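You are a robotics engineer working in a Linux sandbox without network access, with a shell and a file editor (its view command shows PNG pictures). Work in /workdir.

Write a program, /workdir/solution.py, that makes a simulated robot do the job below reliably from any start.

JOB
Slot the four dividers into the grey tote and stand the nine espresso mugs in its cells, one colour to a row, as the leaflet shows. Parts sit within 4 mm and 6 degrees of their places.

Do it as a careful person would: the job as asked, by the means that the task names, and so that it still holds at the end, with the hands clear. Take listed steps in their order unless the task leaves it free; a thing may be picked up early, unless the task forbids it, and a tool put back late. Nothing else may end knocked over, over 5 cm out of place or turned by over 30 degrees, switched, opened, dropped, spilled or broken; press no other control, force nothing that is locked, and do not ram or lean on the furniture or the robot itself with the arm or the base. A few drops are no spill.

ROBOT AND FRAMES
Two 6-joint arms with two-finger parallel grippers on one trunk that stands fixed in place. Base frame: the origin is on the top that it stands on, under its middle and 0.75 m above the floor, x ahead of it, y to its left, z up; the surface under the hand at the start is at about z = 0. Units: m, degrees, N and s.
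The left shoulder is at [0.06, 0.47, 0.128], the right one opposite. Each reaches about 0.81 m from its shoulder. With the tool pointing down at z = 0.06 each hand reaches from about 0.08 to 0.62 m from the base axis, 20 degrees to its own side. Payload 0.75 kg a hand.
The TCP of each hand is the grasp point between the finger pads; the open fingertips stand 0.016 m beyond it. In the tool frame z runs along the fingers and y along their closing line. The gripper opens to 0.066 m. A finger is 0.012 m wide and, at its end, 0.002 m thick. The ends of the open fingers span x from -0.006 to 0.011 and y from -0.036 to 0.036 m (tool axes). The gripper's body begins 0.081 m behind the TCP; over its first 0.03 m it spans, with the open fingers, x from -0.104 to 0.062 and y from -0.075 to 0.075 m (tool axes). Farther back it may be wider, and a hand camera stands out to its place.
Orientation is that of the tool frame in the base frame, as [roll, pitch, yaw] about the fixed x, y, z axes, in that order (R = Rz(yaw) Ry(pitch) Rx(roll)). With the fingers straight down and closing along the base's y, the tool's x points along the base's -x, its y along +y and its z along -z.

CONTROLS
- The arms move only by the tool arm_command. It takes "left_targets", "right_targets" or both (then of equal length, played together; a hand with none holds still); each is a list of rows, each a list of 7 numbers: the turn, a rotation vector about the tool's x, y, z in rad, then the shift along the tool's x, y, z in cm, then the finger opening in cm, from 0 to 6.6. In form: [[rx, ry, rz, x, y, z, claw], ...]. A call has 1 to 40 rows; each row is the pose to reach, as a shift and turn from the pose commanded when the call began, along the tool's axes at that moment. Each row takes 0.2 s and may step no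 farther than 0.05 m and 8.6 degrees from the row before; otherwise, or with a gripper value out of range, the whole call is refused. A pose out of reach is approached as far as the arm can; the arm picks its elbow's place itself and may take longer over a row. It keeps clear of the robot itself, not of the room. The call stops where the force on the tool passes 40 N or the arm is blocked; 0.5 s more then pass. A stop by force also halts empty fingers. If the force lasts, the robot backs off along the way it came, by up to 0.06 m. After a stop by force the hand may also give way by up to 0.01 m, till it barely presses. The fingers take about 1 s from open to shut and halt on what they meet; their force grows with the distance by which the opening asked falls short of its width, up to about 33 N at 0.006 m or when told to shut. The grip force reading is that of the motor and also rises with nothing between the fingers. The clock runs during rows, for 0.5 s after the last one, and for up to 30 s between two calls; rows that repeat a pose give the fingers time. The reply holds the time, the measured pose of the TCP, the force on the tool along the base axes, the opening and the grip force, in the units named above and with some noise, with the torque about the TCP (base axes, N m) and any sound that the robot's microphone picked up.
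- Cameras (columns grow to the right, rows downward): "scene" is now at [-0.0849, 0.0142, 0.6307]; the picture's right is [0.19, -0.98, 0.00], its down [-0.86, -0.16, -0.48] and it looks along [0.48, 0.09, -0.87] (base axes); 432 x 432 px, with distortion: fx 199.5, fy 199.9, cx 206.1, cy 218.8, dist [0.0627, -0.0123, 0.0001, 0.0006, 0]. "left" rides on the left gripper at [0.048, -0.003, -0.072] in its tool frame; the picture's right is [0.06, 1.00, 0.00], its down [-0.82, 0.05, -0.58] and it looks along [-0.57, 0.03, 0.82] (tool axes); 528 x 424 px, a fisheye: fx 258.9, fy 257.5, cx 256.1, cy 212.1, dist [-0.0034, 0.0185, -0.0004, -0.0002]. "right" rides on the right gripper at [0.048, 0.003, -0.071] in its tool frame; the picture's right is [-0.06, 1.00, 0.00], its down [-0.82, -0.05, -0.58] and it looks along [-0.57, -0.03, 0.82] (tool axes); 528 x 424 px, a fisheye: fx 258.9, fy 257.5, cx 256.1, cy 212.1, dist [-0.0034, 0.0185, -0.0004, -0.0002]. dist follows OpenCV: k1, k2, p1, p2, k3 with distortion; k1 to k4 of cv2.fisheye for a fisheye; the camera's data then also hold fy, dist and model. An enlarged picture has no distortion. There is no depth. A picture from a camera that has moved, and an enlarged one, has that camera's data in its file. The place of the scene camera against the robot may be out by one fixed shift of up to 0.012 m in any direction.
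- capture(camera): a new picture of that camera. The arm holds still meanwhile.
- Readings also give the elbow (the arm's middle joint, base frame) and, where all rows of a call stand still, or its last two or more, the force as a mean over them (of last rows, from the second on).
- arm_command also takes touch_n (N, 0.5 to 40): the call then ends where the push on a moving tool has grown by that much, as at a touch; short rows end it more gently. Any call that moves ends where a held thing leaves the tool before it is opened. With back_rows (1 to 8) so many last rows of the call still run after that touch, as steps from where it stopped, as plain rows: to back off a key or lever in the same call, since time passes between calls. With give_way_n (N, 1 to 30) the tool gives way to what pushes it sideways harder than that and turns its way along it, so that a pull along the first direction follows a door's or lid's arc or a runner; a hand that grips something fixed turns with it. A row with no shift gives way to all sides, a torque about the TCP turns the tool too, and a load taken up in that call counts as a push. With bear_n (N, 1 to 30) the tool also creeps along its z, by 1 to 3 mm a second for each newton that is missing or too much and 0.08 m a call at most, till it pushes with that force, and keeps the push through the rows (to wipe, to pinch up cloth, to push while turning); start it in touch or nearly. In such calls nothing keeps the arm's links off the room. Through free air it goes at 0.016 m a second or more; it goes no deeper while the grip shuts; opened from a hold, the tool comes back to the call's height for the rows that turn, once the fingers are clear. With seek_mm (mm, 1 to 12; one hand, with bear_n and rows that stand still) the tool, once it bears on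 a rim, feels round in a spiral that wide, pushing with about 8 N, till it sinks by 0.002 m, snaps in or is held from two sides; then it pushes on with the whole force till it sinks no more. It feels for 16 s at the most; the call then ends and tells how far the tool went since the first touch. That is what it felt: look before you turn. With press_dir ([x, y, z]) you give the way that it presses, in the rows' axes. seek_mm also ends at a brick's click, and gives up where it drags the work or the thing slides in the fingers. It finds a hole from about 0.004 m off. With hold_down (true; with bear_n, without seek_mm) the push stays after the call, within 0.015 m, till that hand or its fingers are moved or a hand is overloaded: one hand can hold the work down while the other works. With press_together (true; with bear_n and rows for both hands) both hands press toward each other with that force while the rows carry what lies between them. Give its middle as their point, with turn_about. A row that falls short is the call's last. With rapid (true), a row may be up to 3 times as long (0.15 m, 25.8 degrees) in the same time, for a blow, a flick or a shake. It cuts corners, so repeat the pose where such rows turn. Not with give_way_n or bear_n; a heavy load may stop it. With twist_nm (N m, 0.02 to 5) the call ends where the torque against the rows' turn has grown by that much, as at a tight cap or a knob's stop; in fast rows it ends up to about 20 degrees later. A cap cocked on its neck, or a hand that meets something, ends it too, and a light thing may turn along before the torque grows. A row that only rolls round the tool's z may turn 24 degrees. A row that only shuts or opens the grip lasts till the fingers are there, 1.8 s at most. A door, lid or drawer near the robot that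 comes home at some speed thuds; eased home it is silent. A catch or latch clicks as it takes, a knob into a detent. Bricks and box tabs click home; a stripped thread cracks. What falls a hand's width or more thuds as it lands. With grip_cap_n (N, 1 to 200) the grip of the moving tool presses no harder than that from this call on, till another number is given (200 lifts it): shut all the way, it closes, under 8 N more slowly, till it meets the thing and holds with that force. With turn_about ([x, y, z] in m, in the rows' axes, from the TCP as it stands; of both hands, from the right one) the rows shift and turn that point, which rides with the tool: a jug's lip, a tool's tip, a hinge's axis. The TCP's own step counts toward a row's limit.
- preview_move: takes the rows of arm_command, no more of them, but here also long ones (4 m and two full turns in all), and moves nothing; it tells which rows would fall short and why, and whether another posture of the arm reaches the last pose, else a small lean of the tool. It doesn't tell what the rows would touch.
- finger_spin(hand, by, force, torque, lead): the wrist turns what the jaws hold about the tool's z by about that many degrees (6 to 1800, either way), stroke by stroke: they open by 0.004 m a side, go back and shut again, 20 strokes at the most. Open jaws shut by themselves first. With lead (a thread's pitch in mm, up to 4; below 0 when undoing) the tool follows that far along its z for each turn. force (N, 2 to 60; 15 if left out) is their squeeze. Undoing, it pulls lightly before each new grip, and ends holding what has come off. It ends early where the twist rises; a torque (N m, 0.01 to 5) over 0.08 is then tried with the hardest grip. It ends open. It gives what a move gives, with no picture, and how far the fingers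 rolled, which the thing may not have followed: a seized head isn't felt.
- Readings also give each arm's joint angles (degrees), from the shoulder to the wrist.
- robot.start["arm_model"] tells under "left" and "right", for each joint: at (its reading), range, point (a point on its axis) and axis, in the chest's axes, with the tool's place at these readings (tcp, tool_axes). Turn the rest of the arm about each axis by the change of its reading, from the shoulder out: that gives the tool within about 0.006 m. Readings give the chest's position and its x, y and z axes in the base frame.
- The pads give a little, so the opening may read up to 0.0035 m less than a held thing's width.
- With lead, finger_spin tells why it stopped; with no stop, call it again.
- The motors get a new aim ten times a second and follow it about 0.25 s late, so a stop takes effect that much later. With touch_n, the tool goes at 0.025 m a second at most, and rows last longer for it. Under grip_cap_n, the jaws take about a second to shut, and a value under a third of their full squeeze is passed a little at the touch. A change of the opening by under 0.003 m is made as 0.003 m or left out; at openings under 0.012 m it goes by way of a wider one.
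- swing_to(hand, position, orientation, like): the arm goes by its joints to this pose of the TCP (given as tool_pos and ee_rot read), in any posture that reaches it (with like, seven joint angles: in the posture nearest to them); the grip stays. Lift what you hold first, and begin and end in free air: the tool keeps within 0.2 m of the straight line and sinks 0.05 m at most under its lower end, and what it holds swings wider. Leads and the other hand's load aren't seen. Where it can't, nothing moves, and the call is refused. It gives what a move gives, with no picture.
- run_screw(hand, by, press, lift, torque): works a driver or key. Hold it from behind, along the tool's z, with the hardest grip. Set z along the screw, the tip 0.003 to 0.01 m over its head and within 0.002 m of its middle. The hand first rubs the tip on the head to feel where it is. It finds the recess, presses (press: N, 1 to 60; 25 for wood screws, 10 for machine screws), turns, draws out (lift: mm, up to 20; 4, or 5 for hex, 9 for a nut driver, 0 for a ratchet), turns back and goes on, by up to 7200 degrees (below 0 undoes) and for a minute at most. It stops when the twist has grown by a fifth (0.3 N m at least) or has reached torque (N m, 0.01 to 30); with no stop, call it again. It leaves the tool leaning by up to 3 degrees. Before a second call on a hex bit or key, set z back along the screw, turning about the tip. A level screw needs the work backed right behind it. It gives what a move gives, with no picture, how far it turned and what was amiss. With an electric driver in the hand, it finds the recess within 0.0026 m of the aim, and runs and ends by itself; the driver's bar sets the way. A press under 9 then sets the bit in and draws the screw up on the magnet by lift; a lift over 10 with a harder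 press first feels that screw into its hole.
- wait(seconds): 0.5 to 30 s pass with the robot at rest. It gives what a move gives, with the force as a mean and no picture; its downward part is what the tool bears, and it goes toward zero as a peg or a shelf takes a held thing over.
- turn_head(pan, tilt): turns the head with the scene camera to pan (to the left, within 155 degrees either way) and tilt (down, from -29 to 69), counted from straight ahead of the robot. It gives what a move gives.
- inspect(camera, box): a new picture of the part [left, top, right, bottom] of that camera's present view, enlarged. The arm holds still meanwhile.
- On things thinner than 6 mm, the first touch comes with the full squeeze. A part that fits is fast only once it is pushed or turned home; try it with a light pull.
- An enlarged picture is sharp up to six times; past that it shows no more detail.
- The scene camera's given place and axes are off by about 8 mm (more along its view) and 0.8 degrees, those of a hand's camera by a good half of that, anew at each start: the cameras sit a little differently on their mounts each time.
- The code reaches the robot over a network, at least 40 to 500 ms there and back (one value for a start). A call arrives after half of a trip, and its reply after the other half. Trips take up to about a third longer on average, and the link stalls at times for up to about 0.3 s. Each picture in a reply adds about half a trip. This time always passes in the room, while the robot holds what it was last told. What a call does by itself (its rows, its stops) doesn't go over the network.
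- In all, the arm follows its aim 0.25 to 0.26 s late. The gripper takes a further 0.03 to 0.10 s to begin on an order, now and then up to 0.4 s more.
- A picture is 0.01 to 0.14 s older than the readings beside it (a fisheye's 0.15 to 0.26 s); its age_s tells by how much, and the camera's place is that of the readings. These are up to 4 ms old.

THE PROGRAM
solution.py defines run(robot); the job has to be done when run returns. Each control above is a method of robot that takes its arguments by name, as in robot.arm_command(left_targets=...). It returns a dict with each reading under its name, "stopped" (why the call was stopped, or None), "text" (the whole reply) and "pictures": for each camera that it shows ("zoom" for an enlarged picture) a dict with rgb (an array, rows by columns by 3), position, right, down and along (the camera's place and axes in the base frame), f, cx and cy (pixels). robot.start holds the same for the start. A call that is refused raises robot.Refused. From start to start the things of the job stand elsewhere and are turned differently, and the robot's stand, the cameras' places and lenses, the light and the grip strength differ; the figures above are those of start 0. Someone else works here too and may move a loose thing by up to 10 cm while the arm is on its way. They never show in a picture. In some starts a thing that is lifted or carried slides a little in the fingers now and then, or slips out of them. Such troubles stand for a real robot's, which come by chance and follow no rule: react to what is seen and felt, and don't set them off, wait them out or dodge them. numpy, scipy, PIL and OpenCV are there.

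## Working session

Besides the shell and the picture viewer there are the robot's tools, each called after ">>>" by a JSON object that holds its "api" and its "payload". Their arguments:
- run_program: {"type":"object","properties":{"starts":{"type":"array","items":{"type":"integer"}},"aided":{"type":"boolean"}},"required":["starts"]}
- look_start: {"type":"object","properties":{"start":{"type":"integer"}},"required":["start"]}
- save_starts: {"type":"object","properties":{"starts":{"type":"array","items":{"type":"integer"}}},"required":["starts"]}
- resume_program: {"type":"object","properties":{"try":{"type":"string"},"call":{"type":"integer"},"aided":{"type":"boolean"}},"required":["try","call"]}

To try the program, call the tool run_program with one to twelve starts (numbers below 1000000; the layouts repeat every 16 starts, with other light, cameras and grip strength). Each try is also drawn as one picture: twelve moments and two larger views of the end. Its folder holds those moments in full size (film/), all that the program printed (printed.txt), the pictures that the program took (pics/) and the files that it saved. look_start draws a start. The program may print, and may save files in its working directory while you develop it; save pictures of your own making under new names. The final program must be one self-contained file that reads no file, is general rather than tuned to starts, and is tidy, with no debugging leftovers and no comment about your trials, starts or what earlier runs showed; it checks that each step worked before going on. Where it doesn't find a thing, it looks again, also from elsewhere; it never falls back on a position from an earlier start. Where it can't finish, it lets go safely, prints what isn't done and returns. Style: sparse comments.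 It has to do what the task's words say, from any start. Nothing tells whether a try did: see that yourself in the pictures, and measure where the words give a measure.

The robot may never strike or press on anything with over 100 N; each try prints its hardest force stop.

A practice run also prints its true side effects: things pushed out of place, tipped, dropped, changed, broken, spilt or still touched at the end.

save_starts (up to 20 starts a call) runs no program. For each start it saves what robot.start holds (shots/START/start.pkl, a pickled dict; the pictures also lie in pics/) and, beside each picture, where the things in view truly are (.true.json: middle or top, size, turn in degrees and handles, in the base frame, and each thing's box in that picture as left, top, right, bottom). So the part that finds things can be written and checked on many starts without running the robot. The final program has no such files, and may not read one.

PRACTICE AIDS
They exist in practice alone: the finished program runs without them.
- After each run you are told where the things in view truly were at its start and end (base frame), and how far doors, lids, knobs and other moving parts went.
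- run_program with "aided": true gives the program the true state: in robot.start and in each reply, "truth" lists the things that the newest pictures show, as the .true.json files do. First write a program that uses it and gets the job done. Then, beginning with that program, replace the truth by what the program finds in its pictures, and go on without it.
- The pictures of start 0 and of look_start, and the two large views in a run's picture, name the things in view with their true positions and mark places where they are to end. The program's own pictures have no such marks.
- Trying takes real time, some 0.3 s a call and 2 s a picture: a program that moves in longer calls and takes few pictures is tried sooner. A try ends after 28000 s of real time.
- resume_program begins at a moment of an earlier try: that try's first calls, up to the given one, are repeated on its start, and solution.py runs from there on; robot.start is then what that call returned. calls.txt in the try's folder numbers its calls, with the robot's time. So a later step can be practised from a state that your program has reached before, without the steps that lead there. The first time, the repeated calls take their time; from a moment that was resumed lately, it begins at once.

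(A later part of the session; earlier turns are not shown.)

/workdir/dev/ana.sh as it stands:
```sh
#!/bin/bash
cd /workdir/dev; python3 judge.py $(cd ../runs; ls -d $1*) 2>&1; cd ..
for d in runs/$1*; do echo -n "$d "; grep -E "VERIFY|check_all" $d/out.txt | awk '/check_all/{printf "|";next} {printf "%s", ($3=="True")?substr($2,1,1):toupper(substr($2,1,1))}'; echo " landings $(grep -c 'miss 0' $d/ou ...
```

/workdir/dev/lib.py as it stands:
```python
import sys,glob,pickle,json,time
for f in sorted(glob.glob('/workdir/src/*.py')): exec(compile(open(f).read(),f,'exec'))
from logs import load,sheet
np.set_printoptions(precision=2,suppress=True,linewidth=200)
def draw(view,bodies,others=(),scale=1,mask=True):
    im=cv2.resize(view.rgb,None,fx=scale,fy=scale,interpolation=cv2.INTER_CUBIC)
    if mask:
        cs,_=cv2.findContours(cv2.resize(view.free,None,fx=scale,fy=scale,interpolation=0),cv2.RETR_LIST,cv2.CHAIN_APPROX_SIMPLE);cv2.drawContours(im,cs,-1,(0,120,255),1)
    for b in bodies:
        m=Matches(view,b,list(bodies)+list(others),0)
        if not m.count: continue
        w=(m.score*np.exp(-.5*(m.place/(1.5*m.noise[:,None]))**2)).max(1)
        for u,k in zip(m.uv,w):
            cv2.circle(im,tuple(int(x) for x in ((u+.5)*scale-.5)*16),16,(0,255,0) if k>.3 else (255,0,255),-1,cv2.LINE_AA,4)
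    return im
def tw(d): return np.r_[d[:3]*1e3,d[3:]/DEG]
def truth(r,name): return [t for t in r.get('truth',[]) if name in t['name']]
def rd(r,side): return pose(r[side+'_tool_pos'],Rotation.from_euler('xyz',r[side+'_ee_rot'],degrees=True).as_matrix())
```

>>> {"api": "run_program", "payload": {"starts": [3008,3104,3120,3136,1078,3110,3113,3118,3119,3115,3105,3106], "aided": true}}

```text
start 3008: the program ran to its end; ended at 1409 s after 847 calls; force stops 0; side effects: none; picture: runs/035_start3008/film.png
truly, at the start (base frame, m): grey tote middle [0.346, -0.048, 0.028], turned -85.0 degrees; long divider middle [0.37, -0.241, 0.028], turned 0.0 degrees; short divider middle [0.37, -0.205, 0.028], turned 0.0 degrees; long divider middle [0.37, -0.313, 0.028], turned 0.0 degrees; short divider middle [0.37, -0.277, 0.028], turned 0.0 degrees; blue espresso mug middle [0.372, 0.253, 0.03], turned -52.0 degrees; blue espresso mug middle [0.076, 0.335, 0.03], turned -158.0 degrees; blue espresso mug middle [0.613, 0.379, 0.03], turned 33.0 degrees; yellow espresso mug middle [0.239, 0.289, 0.03], turned -169.0 degrees; yellow espresso mug middle [0.465, 0.3, 0.03], turned -53.0 degrees; yellow espresso mug middle [0.374, 0.165, 0.03], turned -37.0 degrees; red espresso mug middle [0.465, 0.164, 0.03], turned -42.0 degrees; red espresso mug middle [0.368, 0.361, 0.03], turned -33.0 degrees; red espresso mug middle [0.158, 0.111, 0.03], turned -6.0 degrees; red ink valve middle [0.477, -0.445, 0.046], turned to 0.0 degrees (shut 0.0, open 90.0); pink hose plug middle [0.406, -0.503, 0.006], turned 179.0 degrees
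truly, at the end (base frame, m): grey tote middle [0.348, -0.046, 0.028], turned -85.0 degrees; long divider middle [0.385, -0.043, 0.029], turned -85.0 degrees; short divider middle [0.345, -0.007, 0.029], turned 5.0 degrees; long divider middle [0.311, -0.049, 0.029], turned -85.0 degrees; short divider middle [0.352, -0.086, 0.029], turned 5.0 degrees; blue espresso mug middle [0.431, -0.124, 0.036], turned -46.0 degrees; blue espresso mug middle [0.417, 0.036, 0.036], turned -46.0 degrees; blue espresso mug middle [0.423, -0.042, 0.036], turned -46.0 degrees; yellow espresso mug middle [0.344, 0.032, 0.036], turned -46.0 degrees; yellow espresso mug middle [0.358, -0.129, 0.036], turned -46.0 degrees; yellow espresso mug middle [0.349, -0.049, 0.036], turned -46.0 degrees; red espresso mug middle [0.276, -0.055, 0.036], turned -46.0 degrees; red espresso mug middle [0.269, 0.025, 0.036], turned -46.0 degrees; red espresso mug middle [0.283, -0.135, 0.036], turned -46.0 degrees; address label middle [0.278, 0.675, 0.075], turned -90.0 degrees; label feeder middle [0.321, 0.675, 0.038], turned -90.0 degrees
truly, parts that move: red ink valve turns from 0 (shut) to 90 (open) degrees: 0 at the start, 0 to 0 on the way, 0 at the end
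[570] fetch: the yellow part is not where it was
done | calls 847 pics 384 t 1409 real 1267

start 3104: the program ran to its end; ended at 1023 s after 766 calls; force stops 0; side effects: none; picture: runs/035_start3104/film.png
truly, at the start (base frame, m): grey tote middle [0.346, -0.048, 0.028], turned -85.0 degrees; long divider middle [0.37, -0.241, 0.028], turned 0.0 degrees; short divider middle [0.37, -0.205, 0.028], turned 0.0 degrees; long divider middle [0.37, -0.313, 0.028], turned 0.0 degrees; short divider middle [0.37, -0.277, 0.028], turned 0.0 degrees; blue espresso mug middle [0.372, 0.253, 0.03], turned -52.0 degrees; blue espresso mug middle [0.076, 0.335, 0.03], turned -158.0 degrees; blue espresso mug middle [0.613, 0.379, 0.03], turned 33.0 degrees; yellow espresso mug middle [0.239, 0.289, 0.03], turned -169.0 degrees; yellow espresso mug middle [0.465, 0.3, 0.03], turned -53.0 degrees; yellow espresso mug middle [0.374, 0.165, 0.03], turned -37.0 degrees; red espresso mug middle [0.465, 0.164, 0.03], turned -42.0 degrees; red espresso mug middle [0.368, 0.361, 0.03], turned -33.0 degrees; red espresso mug middle [0.158, 0.111, 0.03], turned -6.0 degrees; red ink valve middle [0.477, -0.445, 0.046], turned to 0.0 degrees (shut 0.0, open 90.0); pink hose plug middle [0.406, -0.503, 0.006], turned 179.0 degrees
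truly, at the end (base frame, m): grey tote middle [0.347, -0.047, 0.028], turned -85.0 degrees; long divider middle [0.384, -0.044, 0.029], turned -85.0 degrees; short divider middle [0.344, -0.007, 0.029], turned 5.0 degrees; long divider middle [0.31, -0.05, 0.029], turned -85.0 degrees; short divider middle [0.351, -0.086, 0.029], turned 5.0 degrees; blue espresso mug middle [0.43, -0.124, 0.036], turned -46.0 degrees; blue espresso mug middle [0.417, 0.036, 0.036], turned -46.0 degrees; blue espresso mug middle [0.424, -0.043, 0.036], turned -46.0 degrees; yellow espresso mug middle [0.343, 0.03, 0.036], turned -46.0 degrees; yellow espresso mug middle [0.356, -0.129, 0.036], turned -46.0 degrees; yellow espresso mug middle [0.35, -0.049, 0.036], turned -46.0 degrees; red espresso mug middle [0.269, 0.024, 0.036], turned -46.0 degrees; red espresso mug middle [0.277, -0.055, 0.036], turned -46.0 degrees; red espresso mug middle [0.282, -0.134, 0.036], turned -45.0 degrees; address label middle [0.278, 0.675, 0.075], turned -90.0 degrees; label feeder middle [0.321, 0.675, 0.038], turned -90.0 degrees
truly, parts that move: red ink valve turns from 0 (shut) to 90 (open) degrees: 0 at the start, 0 to 0 on the way, 0 at the end
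[458] fetch: the yellow part is not where it was
done | calls 766 pics 347 t 1023 real 1059

start 3120: the program ran to its end; ended at 1071 s after 769 calls; force stops 0; side effects: none; picture: runs/035_start3120/film.png
truly, at the start (base frame, m): grey tote middle [0.346, -0.048, 0.028], turned -85.0 degrees; long divider middle [0.37, -0.241, 0.028], turned 0.0 degrees; short divider middle [0.37, -0.205, 0.028], turned 0.0 degrees; long divider middle [0.37, -0.313, 0.028], turned 0.0 degrees; short divider middle [0.37, -0.277, 0.028], turned 0.0 degrees; blue espresso mug middle [0.372, 0.253, 0.03], turned -52.0 degrees; blue espresso mug middle [0.076, 0.335, 0.03], turned -158.0 degrees; blue espresso mug middle [0.613, 0.379, 0.03], turned 33.0 degrees; yellow espresso mug middle [0.239, 0.289, 0.03], turned -169.0 degrees; yellow espresso mug middle [0.465, 0.3, 0.03], turned -53.0 degrees; yellow espresso mug middle [0.374, 0.165, 0.03], turned -37.0 degrees; red espresso mug middle [0.465, 0.164, 0.03], turned -42.0 degrees; red espresso mug middle [0.368, 0.361, 0.03], turned -33.0 degrees; red espresso mug middle [0.158, 0.111, 0.03], turned -6.0 degrees; red ink valve middle [0.477, -0.445, 0.046], turned to 0.0 degrees (shut 0.0, open 90.0); pink hose plug middle [0.406, -0.503, 0.006], turned 179.0 degrees
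truly, at the end (base frame, m): grey tote middle [0.347, -0.047, 0.028], turned -85.0 degrees; long divider middle [0.384, -0.044, 0.029], turned -85.0 degrees; short divider middle [0.344, -0.008, 0.029], turned 5.0 degrees; long divider middle [0.31, -0.05, 0.029], turned -85.0 degrees; short divider middle [0.351, -0.086, 0.029], turned 5.0 degrees; blue espresso mug middle [0.43, -0.123, 0.036], turned -46.0 degrees; blue espresso mug middle [0.416, 0.036, 0.036], turned -46.0 degrees; blue espresso mug middle [0.424, -0.043, 0.036], turned -45.0 degrees; yellow espresso mug middle [0.342, 0.03, 0.036], turned -46.0 degrees; yellow espresso mug middle [0.356, -0.13, 0.036], turned -46.0 degrees; yellow espresso mug middle [0.349, -0.049, 0.036], turned -45.0 degrees; red espresso mug middle [0.276, -0.055, 0.036], turned -45.0 degrees; red espresso mug middle [0.269, 0.024, 0.036], turned -46.0 degrees; red espresso mug middle [0.283, -0.136, 0.036], turned -46.0 degrees; address label middle [0.278, 0.675, 0.075], turned -90.0 degrees; label feeder middle [0.321, 0.675, 0.038], turned -90.0 degrees
truly, parts that move: red ink valve turns from 0 (shut) to 90 (open) degrees: 0 at the start, 0 to 0 on the way, 0 at the end
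done | calls 769 pics 332 t 1071 real 1078

start 3136: the program ran to its end; ended at 1140 s after 801 calls; force stops 0; side effects: none; picture: runs/035_start3136/film.png
truly, at the start (base frame, m): grey tote middle [0.346, -0.048, 0.028], turned -85.0 degrees; long divider middle [0.37, -0.241, 0.028], turned 0.0 degrees; short divider middle [0.37, -0.205, 0.028], turned 0.0 degrees; long divider middle [0.37, -0.313, 0.028], turned 0.0 degrees; short divider middle [0.37, -0.277, 0.028], turned 0.0 degrees; blue espresso mug middle [0.372, 0.253, 0.03], turned -52.0 degrees; blue espresso mug middle [0.076, 0.335, 0.03], turned -158.0 degrees; blue espresso mug middle [0.613, 0.379, 0.03], turned 33.0 degrees; yellow espresso mug middle [0.239, 0.289, 0.03], turned -169.0 degrees; yellow espresso mug middle [0.465, 0.3, 0.03], turned -53.0 degrees; yellow espresso mug middle [0.374, 0.165, 0.03], turned -37.0 degrees; red espresso mug middle [0.465, 0.164, 0.03], turned -42.0 degrees; red espresso mug middle [0.368, 0.361, 0.03], turned -33.0 degrees; red espresso mug middle [0.158, 0.111, 0.03], turned -6.0 degrees; red ink valve middle [0.477, -0.445, 0.046], turned to 0.0 degrees (shut 0.0, open 90.0); pink hose plug middle [0.406, -0.503, 0.006], turned 179.0 degrees
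truly, at the end (base frame, m): grey tote middle [0.345, -0.049, 0.028], turned -85.0 degrees; long divider middle [0.382, -0.045, 0.029], turned -85.0 degrees; short divider middle [0.342, -0.009, 0.029], turned 5.0 degrees; long divider middle [0.309, -0.052, 0.029], turned -85.0 degrees; short divider middle [0.349, -0.088, 0.029], turned 5.0 degrees; blue espresso mug middle [0.428, -0.125, 0.036], turned -46.0 degrees; blue espresso mug middle [0.415, 0.035, 0.036], turned -47.0 degrees; blue espresso mug middle [0.421, -0.046, 0.036], turned -45.0 degrees; yellow espresso mug middle [0.348, -0.051, 0.036], turned -46.0 degrees; yellow espresso mug middle [0.355, -0.13, 0.036], turned -46.0 degrees; yellow espresso mug middle [0.34, 0.028, 0.036], turned -46.0 degrees; red espresso mug middle [0.275, -0.057, 0.036], turned -46.0 degrees; red espresso mug middle [0.267, 0.022, 0.036], turned -46.0 degrees; red espresso mug middle [0.281, -0.136, 0.036], turned -45.0 degrees; address label middle [0.278, 0.675, 0.075], turned -90.0 degrees; label feeder middle [0.321, 0.675, 0.038], turned -90.0 degrees
truly, parts that move: red ink valve turns from 0 (shut) to 90 (open) degrees: 0 at the start, 0 to 0 on the way, 0 at the end
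done | calls 801 pics 362 t 1140 real 1139

start 1078: the program ran to its end; ended at 965 s after 668 calls; force stops 0; side effects: none; picture: runs/035_start1078/film.png
truly, at the start (base frame, m): grey tote middle [0.326, 0.028, 0.028], turned -88.0 degrees; long divider middle [0.32, -0.191, 0.028], turned 0.0 degrees; short divider middle [0.32, -0.155, 0.028], turned 0.0 degrees; long divider middle [0.32, -0.263, 0.028], turned 0.0 degrees; short divider middle [0.32, -0.227, 0.028], turned 0.0 degrees; blue espresso mug middle [0.322, 0.303, 0.03], turned -52.0 degrees; blue espresso mug middle [0.1, 0.277, 0.03], turned 112.0 degrees; blue espresso mug middle [0.514, 0.316, 0.03], turned 78.0 degrees; yellow espresso mug middle [0.187, 0.388, 0.03], turned -150.0 degrees; yellow espresso mug middle [0.215, 0.499, 0.03], turned 40.0 degrees; yellow espresso mug middle [0.324, 0.215, 0.03], turned -37.0 degrees; red espresso mug middle [0.415, 0.214, 0.03], turned -42.0 degrees; red espresso mug middle [0.423, 0.339, 0.03], turned 3.0 degrees; red espresso mug middle [0.075, 0.101, 0.03], turned 144.0 degrees; red ink valve middle [0.427, -0.395, 0.046], turned to 0.0 degrees (shut 0.0, open 90.0); pink hose plug middle [0.356, -0.453, 0.006], turned 179.0 degrees
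truly, at the end (base frame, m): grey tote middle [0.326, 0.027, 0.028], turned -88.0 degrees; long divider middle [0.364, 0.029, 0.029], turned -88.0 degrees; short divider middle [0.325, 0.067, 0.029], turned 2.0 degrees; long divider middle [0.29, 0.026, 0.029], turned -88.0 degrees; short divider middle [0.329, -0.013, 0.029], turned 2.0 degrees; blue espresso mug middle [0.406, -0.052, 0.036], turned -49.0 degrees; blue espresso mug middle [0.402, 0.027, 0.036], turned -48.0 degrees; blue espresso mug middle [0.4, 0.108, 0.036], turned -48.0 degrees; yellow espresso mug middle [0.329, 0.025, 0.036], turned -48.0 degrees; yellow espresso mug middle [0.325, 0.106, 0.036], turned -48.0 degrees; yellow espresso mug middle [0.332, -0.055, 0.036], turned -48.0 degrees; red espresso mug middle [0.258, -0.058, 0.036], turned -48.0 degrees; red espresso mug middle [0.252, 0.102, 0.036], turned -49.0 degrees; red espresso mug middle [0.255, 0.021, 0.036], turned -48.0 degrees; address label middle [0.228, 0.725, 0.075], turned -90.0 degrees; blue hose plug middle [0.276, -0.453, 0.006], turned 179.0 degrees
truly, parts that move: red ink valve turns from 0 (shut) to 90 (open) degrees: 0 at the start, 0 to 0 on the way, 0 at the end
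[286] fetch: the blue part is not where it was
done | calls 668 pics 316 t 964 real 957

start 3110: the program ran to its end; ended at 923 s after 672 calls; force stops 0; side effects: none; picture: runs/035_start3110/film.png
truly, at the start (base frame, m): grey tote middle [0.326, 0.028, 0.028], turned -88.0 degrees; long divider middle [0.32, -0.191, 0.028], turned 0.0 degrees; short divider middle [0.32, -0.155, 0.028], turned 0.0 degrees; long divider middle [0.32, -0.263, 0.028], turned 0.0 degrees; short divider middle [0.32, -0.227, 0.028], turned 0.0 degrees; blue espresso mug middle [0.322, 0.303, 0.03], turned -52.0 degrees; blue espresso mug middle [0.1, 0.277, 0.03], turned 112.0 degrees; blue espresso mug middle [0.514, 0.316, 0.03], turned 78.0 degrees; yellow espresso mug middle [0.187, 0.388, 0.03], turned -150.0 degrees; yellow espresso mug middle [0.215, 0.499, 0.03], turned 40.0 degrees; yellow espresso mug middle [0.324, 0.215, 0.03], turned -37.0 degrees; red espresso mug middle [0.415, 0.214, 0.03], turned -42.0 degrees; red espresso mug middle [0.423, 0.339, 0.03], turned 3.0 degrees; red espresso mug middle [0.075, 0.101, 0.03], turned 144.0 degrees; red ink valve middle [0.427, -0.395, 0.046], turned to 0.0 degrees (shut 0.0, open 90.0); pink hose plug middle [0.356, -0.453, 0.006], turned 179.0 degrees
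truly, at the end (base frame, m): grey tote middle [0.325, 0.027, 0.028], turned -88.0 degrees; long divider middle [0.363, 0.028, 0.029], turned -88.0 degrees; short divider middle [0.324, 0.067, 0.029], turned 2.0 degrees; long divider middle [0.289, 0.026, 0.029], turned -88.0 degrees; short divider middle [0.328, -0.012, 0.029], turned 2.0 degrees; blue espresso mug middle [0.406, -0.054, 0.036], turned -48.0 degrees; blue espresso mug middle [0.402, 0.027, 0.036], turned -48.0 degrees; blue espresso mug middle [0.398, 0.106, 0.036], turned -49.0 degrees; yellow espresso mug middle [0.328, 0.024, 0.036], turned -49.0 degrees; yellow espresso mug middle [0.325, 0.106, 0.036], turned -48.0 degrees; yellow espresso mug middle [0.329, -0.055, 0.036], turned -49.0 degrees; red espresso mug middle [0.258, -0.059, 0.036], turned -48.0 degrees; red espresso mug middle [0.252, 0.102, 0.036], turned -49.0 degrees; red espresso mug middle [0.255, 0.022, 0.036], turned -48.0 degrees; address label middle [0.228, 0.725, 0.075], turned -90.0 degrees; blue hose plug middle [0.276, -0.453, 0.006], turned 179.0 degrees
truly, parts that move: red ink valve turns from 0 (shut) to 90 (open) degrees: 0 at the start, 0 to 0 on the way, 0 at the end
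[292] fetch: the blue part is not where it was
done | calls 672 pics 309 t 923 real 950

start 3113: the program ran to its end; ended at 918 s after 688 calls; force stops 0; side effects: none; picture: runs/035_start3113/film.png
truly, at the start (base frame, m): grey tote middle [0.339, -0.075, 0.028], turned -93.0 degrees; long divider middle [0.32, -0.291, 0.028], turned 0.0 degrees; short divider middle [0.32, -0.255, 0.028], turned 0.0 degrees; long divider middle [0.32, -0.363, 0.028], turned 0.0 degrees; short divider middle [0.32, -0.327, 0.028], turned 0.0 degrees; blue espresso mug middle [0.277, 0.264, 0.03], turned 24.0 degrees; blue espresso mug middle [0.11, -0.059, 0.03], turned -106.0 degrees; blue espresso mug middle [0.548, 0.309, 0.03], turned -42.0 degrees; yellow espresso mug middle [0.076, 0.312, 0.03], turned -104.0 degrees; yellow espresso mug middle [0.418, 0.248, 0.03], turned -87.0 degrees; yellow espresso mug middle [0.279, 0.141, 0.03], turned -34.0 degrees; red espresso mug middle [0.41, 0.141, 0.03], turned -11.0 degrees; red espresso mug middle [0.371, 0.41, 0.03], turned -133.0 degrees; red espresso mug middle [0.104, 0.124, 0.03], turned -168.0 degrees; tote leaflet middle [0.577, -0.125, 0.133], turned -91.0 degrees; red ink valve middle [0.427, -0.495, 0.046], turned to 0.0 degrees (shut 0.0, open 90.0)
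truly, at the end (base frame, m): grey tote middle [0.339, -0.075, 0.028], turned -93.0 degrees; long divider middle [0.376, -0.077, 0.029], turned -93.0 degrees; short divider middle [0.341, -0.035, 0.029], turned -3.0 degrees; long divider middle [0.303, -0.074, 0.029], turned -93.0 degrees; short divider middle [0.338, -0.115, 0.029], turned -3.0 degrees; blue espresso mug middle [0.416, -0.081, 0.036], turned -53.0 degrees; blue espresso mug middle [0.411, -0.161, 0.036], turned -54.0 degrees; blue espresso mug middle [0.419, -0.001, 0.036], turned -53.0 degrees; yellow espresso mug middle [0.346, 0.002, 0.036], turned -53.0 degrees; yellow espresso mug middle [0.341, -0.078, 0.036], turned -53.0 degrees; yellow espresso mug middle [0.338, -0.159, 0.036], turned -53.0 degrees; red espresso mug middle [0.264, -0.155, 0.036], turned -53.0 degrees; red espresso mug middle [0.272, 0.004, 0.036], turned -54.0 degrees; red espresso mug middle [0.267, -0.074, 0.036], turned -53.0 degrees; address label middle [0.228, 0.625, 0.075], turned -90.0 degrees; label feeder middle [0.271, 0.625, 0.038], turned -90.0 degrees
truly, parts that move: red ink valve turns from 0 (shut) to 90 (open) degrees: 0 at the start, 0 to 0 on the way, 0 at the end
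done | calls 688 pics 291 t 918 real 898

start 3118: the program ran to its end; ended at 990 s after 655 calls; force stops 0; side effects: none; picture: runs/035_start3118/film.png
truly, at the start (base frame, m): grey tote middle [0.382, -0.027, 0.028], turned -92.0 degrees; long divider middle [0.37, -0.241, 0.028], turned 0.0 degrees; short divider middle [0.37, -0.205, 0.028], turned 0.0 degrees; long divider middle [0.37, -0.313, 0.028], turned 0.0 degrees; short divider middle [0.37, -0.277, 0.028], turned 0.0 degrees; blue espresso mug middle [0.109, 0.316, 0.03], turned -52.0 degrees; blue espresso mug middle [0.179, 0.059, 0.03], turned -174.0 degrees; blue espresso mug middle [0.458, 0.287, 0.03], turned -75.0 degrees; yellow espresso mug middle [0.287, 0.413, 0.03], turned 18.0 degrees; yellow espresso mug middle [0.637, 0.269, 0.03], turned 69.0 degrees; yellow espresso mug middle [0.372, 0.168, 0.03], turned -37.0 degrees; red espresso mug middle [0.466, 0.18, 0.03], turned -41.0 degrees; red espresso mug middle [0.346, 0.306, 0.03], turned -10.0 degrees; red espresso mug middle [0.26, 0.201, 0.03], turned 8.0 degrees; tote leaflet middle [0.634, -0.02, 0.133], turned -90.0 degrees; red ink valve middle [0.477, -0.445, 0.046], turned to 0.0 degrees (shut 0.0, open 90.0)
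truly, at the end (base frame, m): grey tote middle [0.382, -0.027, 0.028], turned -92.0 degrees; long divider middle [0.419, -0.028, 0.029], turned -92.0 degrees; short divider middle [0.384, 0.013, 0.029], turned -2.0 degrees; long divider middle [0.345, -0.026, 0.029], turned -92.0 degrees; short divider middle [0.381, -0.067, 0.029], turned -2.0 degrees; blue espresso mug middle [0.461, 0.048, 0.036], turned -53.0 degrees; blue espresso mug middle [0.456, -0.112, 0.036], turned -53.0 degrees; blue espresso mug middle [0.458, -0.032, 0.036], turned -52.0 degrees; yellow espresso mug middle [0.383, -0.029, 0.036], turned -52.0 degrees; yellow espresso mug middle [0.387, 0.05, 0.036], turned -53.0 degrees; yellow espresso mug middle [0.382, -0.11, 0.036], turned -53.0 degrees; red espresso mug middle [0.308, -0.107, 0.036], turned -52.0 degrees; red espresso mug middle [0.313, 0.053, 0.036], turned -53.0 degrees; red espresso mug middle [0.312, -0.027, 0.036], turned -52.0 degrees; address label middle [0.278, 0.675, 0.075], turned -90.0 degrees; grey hose plug middle [0.286, -0.503, 0.006], turned 179.0 degrees
truly, parts that move: red ink valve turns from 0 (shut) to 90 (open) degrees: 0 at the start, 0 to 0 on the way, 0 at the end
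done | calls 655 pics 298 t 990 real 949

start 3119: the program ran to its end; ended at 1051 s after 743 calls; force stops 0; side effects: none; picture: runs/035_start3119/film.png
truly, at the start (base frame, m): grey tote middle [0.328, -0.101, 0.028], turned -95.0 degrees; long divider middle [0.32, -0.291, 0.028], turned 0.0 degrees; short divider middle [0.32, -0.255, 0.028], turned 0.0 degrees; long divider middle [0.32, -0.363, 0.028], turned 0.0 degrees; short divider middle [0.32, -0.327, 0.028], turned 0.0 degrees; blue espresso mug middle [0.322, 0.203, 0.03], turned -52.0 degrees; blue espresso mug middle [0.112, 0.093, 0.03], turned -148.0 degrees; blue espresso mug middle [0.525, 0.265, 0.03], turned -9.0 degrees; yellow espresso mug middle [0.008, 0.312, 0.03], turned 127.0 degrees; yellow espresso mug middle [0.417, 0.214, 0.03], turned -49.0 degrees; yellow espresso mug middle [0.281, 0.112, 0.03], turned -33.0 degrees; red espresso mug middle [0.413, 0.096, 0.03], turned -29.0 degrees; red espresso mug middle [0.363, 0.321, 0.03], turned 168.0 degrees; red espresso mug middle [0.199, 0.205, 0.03], turned -77.0 degrees; tote leaflet middle [0.579, -0.077, 0.133], turned -90.0 degrees; red ink valve middle [0.427, -0.495, 0.046], turned to 0.0 degrees (shut 0.0, open 90.0)
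truly, at the end (base frame, m): grey tote middle [0.328, -0.101, 0.028], turned -95.0 degrees; long divider middle [0.365, -0.104, 0.029], turned -95.0 degrees; short divider middle [0.331, -0.061, 0.029], turned -6.0 degrees; long divider middle [0.291, -0.097, 0.029], turned -95.0 degrees; short divider middle [0.324, -0.141, 0.029], turned -6.0 degrees; blue espresso mug middle [0.411, -0.032, 0.036], turned -56.0 degrees; blue espresso mug middle [0.395, -0.191, 0.036], turned -57.0 degrees; blue espresso mug middle [0.404, -0.112, 0.036], turned -56.0 degrees; yellow espresso mug middle [0.33, -0.104, 0.036], turned -56.0 degrees; yellow espresso mug middle [0.338, -0.024, 0.036], turned -56.0 degrees; yellow espresso mug middle [0.322, -0.183, 0.036], turned -56.0 degrees; red espresso mug middle [0.249, -0.177, 0.036], turned -56.0 degrees; red espresso mug middle [0.256, -0.096, 0.036], turned -56.0 degrees; red espresso mug middle [0.264, -0.017, 0.036], turned -56.0 degrees; address label middle [0.228, 0.625, 0.075], turned -90.0 degrees; label feeder middle [0.271, 0.625, 0.038], turned -90.0 degrees
truly, parts that move: red ink valve turns from 0 (shut) to 90 (open) degrees: 0 at the start, 0 to 0 on the way, 0 at the end
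done | calls 743 pics 321 t 1050 real 1008

start 3115: the program ran to its end; ended at 1039 s after 768 calls; force stops 0; side effects: none; picture: runs/035_start3115/film.png
truly, at the start (base frame, m): grey tote middle [0.345, -0.043, 0.028], turned -92.0 degrees; long divider middle [0.37, -0.241, 0.028], turned 0.0 degrees; short divider middle [0.37, -0.205, 0.028], turned 0.0 degrees; long divider middle [0.37, -0.313, 0.028], turned 0.0 degrees; short divider middle [0.37, -0.277, 0.028], turned 0.0 degrees; blue espresso mug middle [0.111, 0.318, 0.03], turned -79.0 degrees; blue espresso mug middle [0.328, 0.14, 0.03], turned 163.0 degrees; blue espresso mug middle [0.53, 0.412, 0.03], turned 144.0 degrees; yellow espresso mug middle [0.259, 0.39, 0.03], turned 86.0 degrees; yellow espresso mug middle [0.499, 0.299, 0.03], turned 128.0 degrees; yellow espresso mug middle [0.069, 0.133, 0.03], turned 142.0 degrees; red espresso mug middle [0.455, 0.178, 0.03], turned -50.0 degrees; red espresso mug middle [0.387, 0.37, 0.03], turned -66.0 degrees; red espresso mug middle [0.202, 0.153, 0.03], turned -12.0 degrees; tote leaflet middle [0.632, -0.003, 0.133], turned -91.0 degrees; red ink valve middle [0.477, -0.445, 0.046], turned to 0.0 degrees (shut 0.0, open 90.0)
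truly, at the end (base frame, m): grey tote middle [0.346, -0.042, 0.028], turned -92.0 degrees; long divider middle [0.383, -0.043, 0.029], turned -92.0 degrees; short divider middle [0.347, -0.002, 0.029], turned -2.0 degrees; long divider middle [0.309, -0.04, 0.029], turned -92.0 degrees; short divider middle [0.345, -0.082, 0.029], turned -2.0 degrees; blue espresso mug middle [0.424, 0.034, 0.036], turned -53.0 degrees; blue espresso mug middle [0.419, -0.127, 0.036], turned -53.0 degrees; blue espresso mug middle [0.423, -0.048, 0.036], turned -53.0 degrees; yellow espresso mug middle [0.348, -0.043, 0.036], turned -53.0 degrees; yellow espresso mug middle [0.35, 0.036, 0.036], turned -52.0 degrees; yellow espresso mug middle [0.345, -0.124, 0.036], turned -52.0 degrees; red espresso mug middle [0.276, 0.038, 0.036], turned -53.0 degrees; red espresso mug middle [0.274, -0.042, 0.036], turned -52.0 degrees; red espresso mug middle [0.271, -0.122, 0.036], turned -52.0 degrees; address label middle [0.278, 0.675, 0.075], turned -90.0 degrees; label feeder middle [0.321, 0.675, 0.038], turned -90.0 degrees
truly, parts that move: red ink valve turns from 0 (shut) to 90 (open) degrees: 0 at the start, 0 to 0 on the way, 0 at the end
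done | calls 768 pics 342 t 1038 real 1032

start 3105: the program ran to its end; ended at 916 s after 605 calls; force stops 0; side effects: none; picture: runs/035_start3105/film.png
truly, at the start (base frame, m): grey tote middle [0.381, -0.031, 0.028], turned -91.0 degrees; long divider middle [0.37, -0.241, 0.028], turned 0.0 degrees; short divider middle [0.37, -0.205, 0.028], turned 0.0 degrees; long divider middle [0.37, -0.313, 0.028], turned 0.0 degrees; short divider middle [0.37, -0.277, 0.028], turned 0.0 degrees; blue espresso mug middle [0.365, 0.254, 0.03], turned -82.0 degrees; blue espresso mug middle [0.17, -0.063, 0.03], turned -74.0 degrees; blue espresso mug middle [0.467, 0.307, 0.03], turned -103.0 degrees; yellow espresso mug middle [0.457, 0.462, 0.03], turned -179.0 degrees; yellow espresso mug middle [0.11, 0.167, 0.03], turned -115.0 degrees; yellow espresso mug middle [0.374, 0.165, 0.03], turned -37.0 degrees; red espresso mug middle [0.465, 0.164, 0.03], turned -42.0 degrees; red espresso mug middle [0.053, 0.279, 0.03], turned 160.0 degrees; red espresso mug middle [0.234, 0.365, 0.03], turned 73.0 degrees; tote leaflet middle [0.629, -0.01, 0.133], turned -89.0 degrees; red ink valve middle [0.477, -0.445, 0.046], turned to 0.0 degrees (shut 0.0, open 90.0)
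truly, at the end (base frame, m): grey tote middle [0.38, -0.031, 0.028], turned -91.0 degrees; long divider middle [0.417, -0.032, 0.029], turned -91.0 degrees; short divider middle [0.381, 0.008, 0.029], turned -1.0 degrees; long divider middle [0.343, -0.031, 0.029], turned -91.0 degrees; short divider middle [0.38, -0.071, 0.029], turned -1.0 degrees; blue espresso mug middle [0.456, -0.035, 0.036], turned -52.0 degrees; blue espresso mug middle [0.455, -0.116, 0.036], turned -52.0 degrees; blue espresso mug middle [0.459, 0.043, 0.036], turned -52.0 degrees; yellow espresso mug middle [0.384, 0.045, 0.036], turned -52.0 degrees; yellow espresso mug middle [0.381, -0.033, 0.036], turned -52.0 degrees; yellow espresso mug middle [0.38, -0.113, 0.036], turned -52.0 degrees; red espresso mug middle [0.306, -0.112, 0.036], turned -52.0 degrees; red espresso mug middle [0.309, 0.048, 0.036], turned -53.0 degrees; red espresso mug middle [0.307, -0.032, 0.036], turned -52.0 degrees; address label middle [0.278, 0.675, 0.075], turned -90.0 degrees; label feeder middle [0.321, 0.675, 0.038], turned -90.0 degrees
truly, parts that move: red ink valve turns from 0 (shut) to 90 (open) degrees: 0 at the start, 0 to 0 on the way, 0 at the end
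done | calls 605 pics 267 t 916 real 872

start 3106: the program ran to its end; ended at 1103 s after 642 calls; force stops 0; side effects: none; picture: runs/035_start3106/film.png
truly, at the start (base frame, m): grey tote middle [0.384, -0.083, 0.028], turned -94.0 degrees; long divider middle [0.37, -0.291, 0.028], turned 0.0 degrees; short divider middle [0.37, -0.255, 0.028], turned 0.0 degrees; long divider middle [0.37, -0.363, 0.028], turned 0.0 degrees; short divider middle [0.37, -0.327, 0.028], turned 0.0 degrees; blue espresso mug middle [0.162, -0.033, 0.03], turned 163.0 degrees; blue espresso mug middle [0.138, 0.074, 0.03], turned -130.0 degrees; blue espresso mug middle [0.576, 0.338, 0.03], turned -69.0 degrees; yellow espresso mug middle [0.402, 0.399, 0.03], turned -106.0 degrees; yellow espresso mug middle [0.535, 0.203, 0.03], turned -11.0 degrees; yellow espresso mug middle [0.357, 0.123, 0.03], turned -64.0 degrees; red espresso mug middle [0.457, 0.106, 0.03], turned -178.0 degrees; red espresso mug middle [0.389, 0.238, 0.03], turned -121.0 degrees; red espresso mug middle [0.255, 0.26, 0.03], turned 83.0 degrees; tote leaflet middle [0.634, -0.07, 0.133], turned -90.0 degrees; red ink valve middle [0.477, -0.495, 0.046], turned to 0.0 degrees (shut 0.0, open 90.0)
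truly, at the end (base frame, m): grey tote middle [0.385, -0.082, 0.028], turned -94.0 degrees; long divider middle [0.422, -0.085, 0.029], turned -94.0 degrees; short divider middle [0.387, -0.043, 0.029], turned -4.0 degrees; long divider middle [0.348, -0.08, 0.029], turned -94.0 degrees; short divider middle [0.383, -0.122, 0.029], turned -4.0 degrees; blue espresso mug middle [0.455, -0.17, 0.036], turned -55.0 degrees; blue espresso mug middle [0.46, -0.09, 0.036], turned -54.0 degrees; blue espresso mug middle [0.466, -0.011, 0.036], turned -54.0 degrees; yellow espresso mug middle [0.392, -0.005, 0.036], turned -55.0 degrees; yellow espresso mug middle [0.386, -0.085, 0.036], turned -54.0 degrees; yellow espresso mug middle [0.382, -0.166, 0.036], turned -55.0 degrees; red espresso mug middle [0.319, 0.0, 0.036], turned -55.0 degrees; red espresso mug middle [0.307, -0.16, 0.036], turned -55.0 degrees; red espresso mug middle [0.313, -0.08, 0.036], turned -55.0 degrees; address label middle [0.278, 0.625, 0.075], turned -90.0 degrees; label feeder middle [0.321, 0.625, 0.038], turned -90.0 degrees
truly, parts that move: red ink valve turns from 0 (shut) to 90 (open) degrees: 0 at the start, 0 to 0 on the way, 0 at the end
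done | calls 642 pics 276 t 1103 real 979
```

```bash
cd /workdir; dev/ana.sh 035 2>&1 | tail -40; cat dev/build.sh
```

```text
035_start1078 13 parts in 13 places, worst 1.8 mm 0.5 deg
035_start3008 13 parts in 13 places, worst 2.2 mm 0.5 deg
035_start3104 13 parts in 13 places, worst 1.9 mm 0.5 deg
035_start3105 13 parts in 13 places, worst 2.3 mm 1.5 deg
035_start3106 13 parts in 13 places, worst 1.4 mm 0.5 deg
035_start3110 13 parts in 13 places, worst 2.1 mm 0.5 deg
035_start3113 13 parts in 13 places, worst 2.0 mm 0.5 deg
035_start3115 13 parts in 13 places, worst 1.8 mm 0.5 deg
035_start3118 13 parts in 13 places, worst 1.8 mm 0.5 deg
035_start3119 13 parts in 13 places, worst 2.0 mm 1.5 deg
035_start3120 13 parts in 13 places, worst 1.0 mm 0.5 deg
035_start3136 13 parts in 13 places, worst 1.7 mm 1.5 deg
runs/035_start1078 llssbbbyyyrrr|bbbyyyrrr landings 14
runs/035_start3008 llssbbbyyyrrr|bbbyyyrrr landings 16
runs/035_start3104 llssbbbyyyrrr|bbbyyyrrr landings 13
runs/035_start3105 llssbbbyyyrrr|bbbyyyrrr landings 14
runs/035_start3106 llssbbbyyyrrr|bbbyyyrrr landings 13
runs/035_start3110 llssbbbyyyrrr|bbbyyyrrr landings 15
runs/035_start3113 llssbbbyyyrrr|bbbyyyrrr landings 13
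runs/035_start3115 llssbbbyyyrrr|Bbbbyyyrrr landings 13
runs/035_start3118 llssbbbyyyrrr|bbbyyyrrr landings 13
runs/035_start3119 llssbbbyyyrrr|bbbyyyrrr landings 19
runs/035_start3120 llssbbbyyyrrr|bbbyyyrrr landings 14
runs/035_start3136 llssbbbyyyrrr|bbbyyyrrr landings 13
#!/bin/bash
# build.sh            -> final program; build.sh f1 f2 -> with dev files appended
cd /workdir; python3 - <<'PY'
import glob
open('solution.py','w').write('\n\n\n'.join(open(f).read().strip('\n') for f in sorted(glob.glob('src/*.py')))+'\n')
PY
for f in "$@"; do cat dev/$f.py >> solution.py; done
python3 -m py_compile solution.py && wc -l solution.py
```

```bash
cd /workdir; dev/build.sh; cp solution.py dev/final_v2.py; grep -n "open(\|truth\|pickle\|import " solution.py; grep -c "#" solution.py; awk 'length>120' solution.py | wc -l; cat dev/judge.py | head -80
```

```text
1917 solution.py
2:from collections import namedtuple
4:import cv2
5:import numpy as np
6:from scipy.spatial.transform import Rotation
13
0
# judge.py RUN...  (aided runs: last logged truth)   |   judge.py - "tote x y yaw; l x y yaw; ..." (mm)
from lib import *
def judge(things):
    tote=[t for t in things if t[0]=='t'][0];T=flat(tote[1],tote[2],0,tote[3]*DEG)
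    if not -135<tote[3]<45: T=T@HALF_TURN
    worst=[0,0];n=0;used=set()
    for k,x,y,yaw in things:
        if k=='t': continue
        kind,seats=[s for s in STEPS if s[0][0]==k][0];p=apply(inv(T),[x,y,0])[:2];best=None
        for i,s in enumerate(seats):
            c=apply(s,[0 if kind in LENGTH else .0085,0,0])[:2]
            e=(norm(c-p)*1e3,abs(wrap(yaw*DEG-yaw_of(T@s),np.pi if kind in LENGTH else 2*np.pi))/DEG,i)
            best=min(best or e,e)
        used.add((k,best[2]));worst=np.maximum(worst,best[:2]);n+=1
        if best[0]>2.8 or best[1]>3.5: print('   ',kind,x,y,'%.1f mm %.1f deg'%best[:2])
    return f'{n} parts in {len(used)} places, worst {worst[0]:.1f} mm {worst[1]:.1f} deg'
if sys.argv[1]=='-':
    for a in sys.argv[2:]:
        print(judge([(s.split()[0],float(s.split()[1])/1e3,float(s.split()[2])/1e3,float(s.split()[3])) for s in a.split(';')]))
else:
    for run in sys.argv[1:]:
        L=load(run,rgb=False)
        for n,kw,r in L[::-1]:
            t=[x for x in r.get('truth',[]) if x['name']=='grey tote' or 'divider' in x['name'] or 'mug' in x['name']]
            if len(t)==14: break
        print(run,judge([('t' if 'tote' in x['name'] else x['name'][0],*x['centre'][:2],x['yaw']) for x in t]))
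```

```bash
cd /workdir; grep -n "#" solution.py | head -80; grep -n "print(" solution.py
```

```text
11:# Tote frame: origin under its middle, x along the long side, y towards the blue row.
19:# Divider frame: origin at the middle of its top edge, x along it.
23:# Mug frame: origin at the middle of its rim, x towards the handle.
163:# Cues: how log red, green and blue change on leaving a shape across its outline.
695:    # How far each joint rests from its command: by itself, by friction, per metre of lever, by friction under it.
698:    # The outline of the zone round the base plate: degrees from ahead, and radii.
1221:# The leaflet's steps: each kind of part with its places in the tote.
1246:# Ways to hold a part, as (cost, tool pose in the part's frame). Placing needs the handle in the camera's view.
1284:    # Moving
1342:    # Measuring
1454:    # Planning
1551:    # Handling
1722:    # The job
1886:                print(trouble)
1916:            print(trouble)
1917:    print('not done: ' + ', '.join(job.missing()) if job.missing() else 'done')
```

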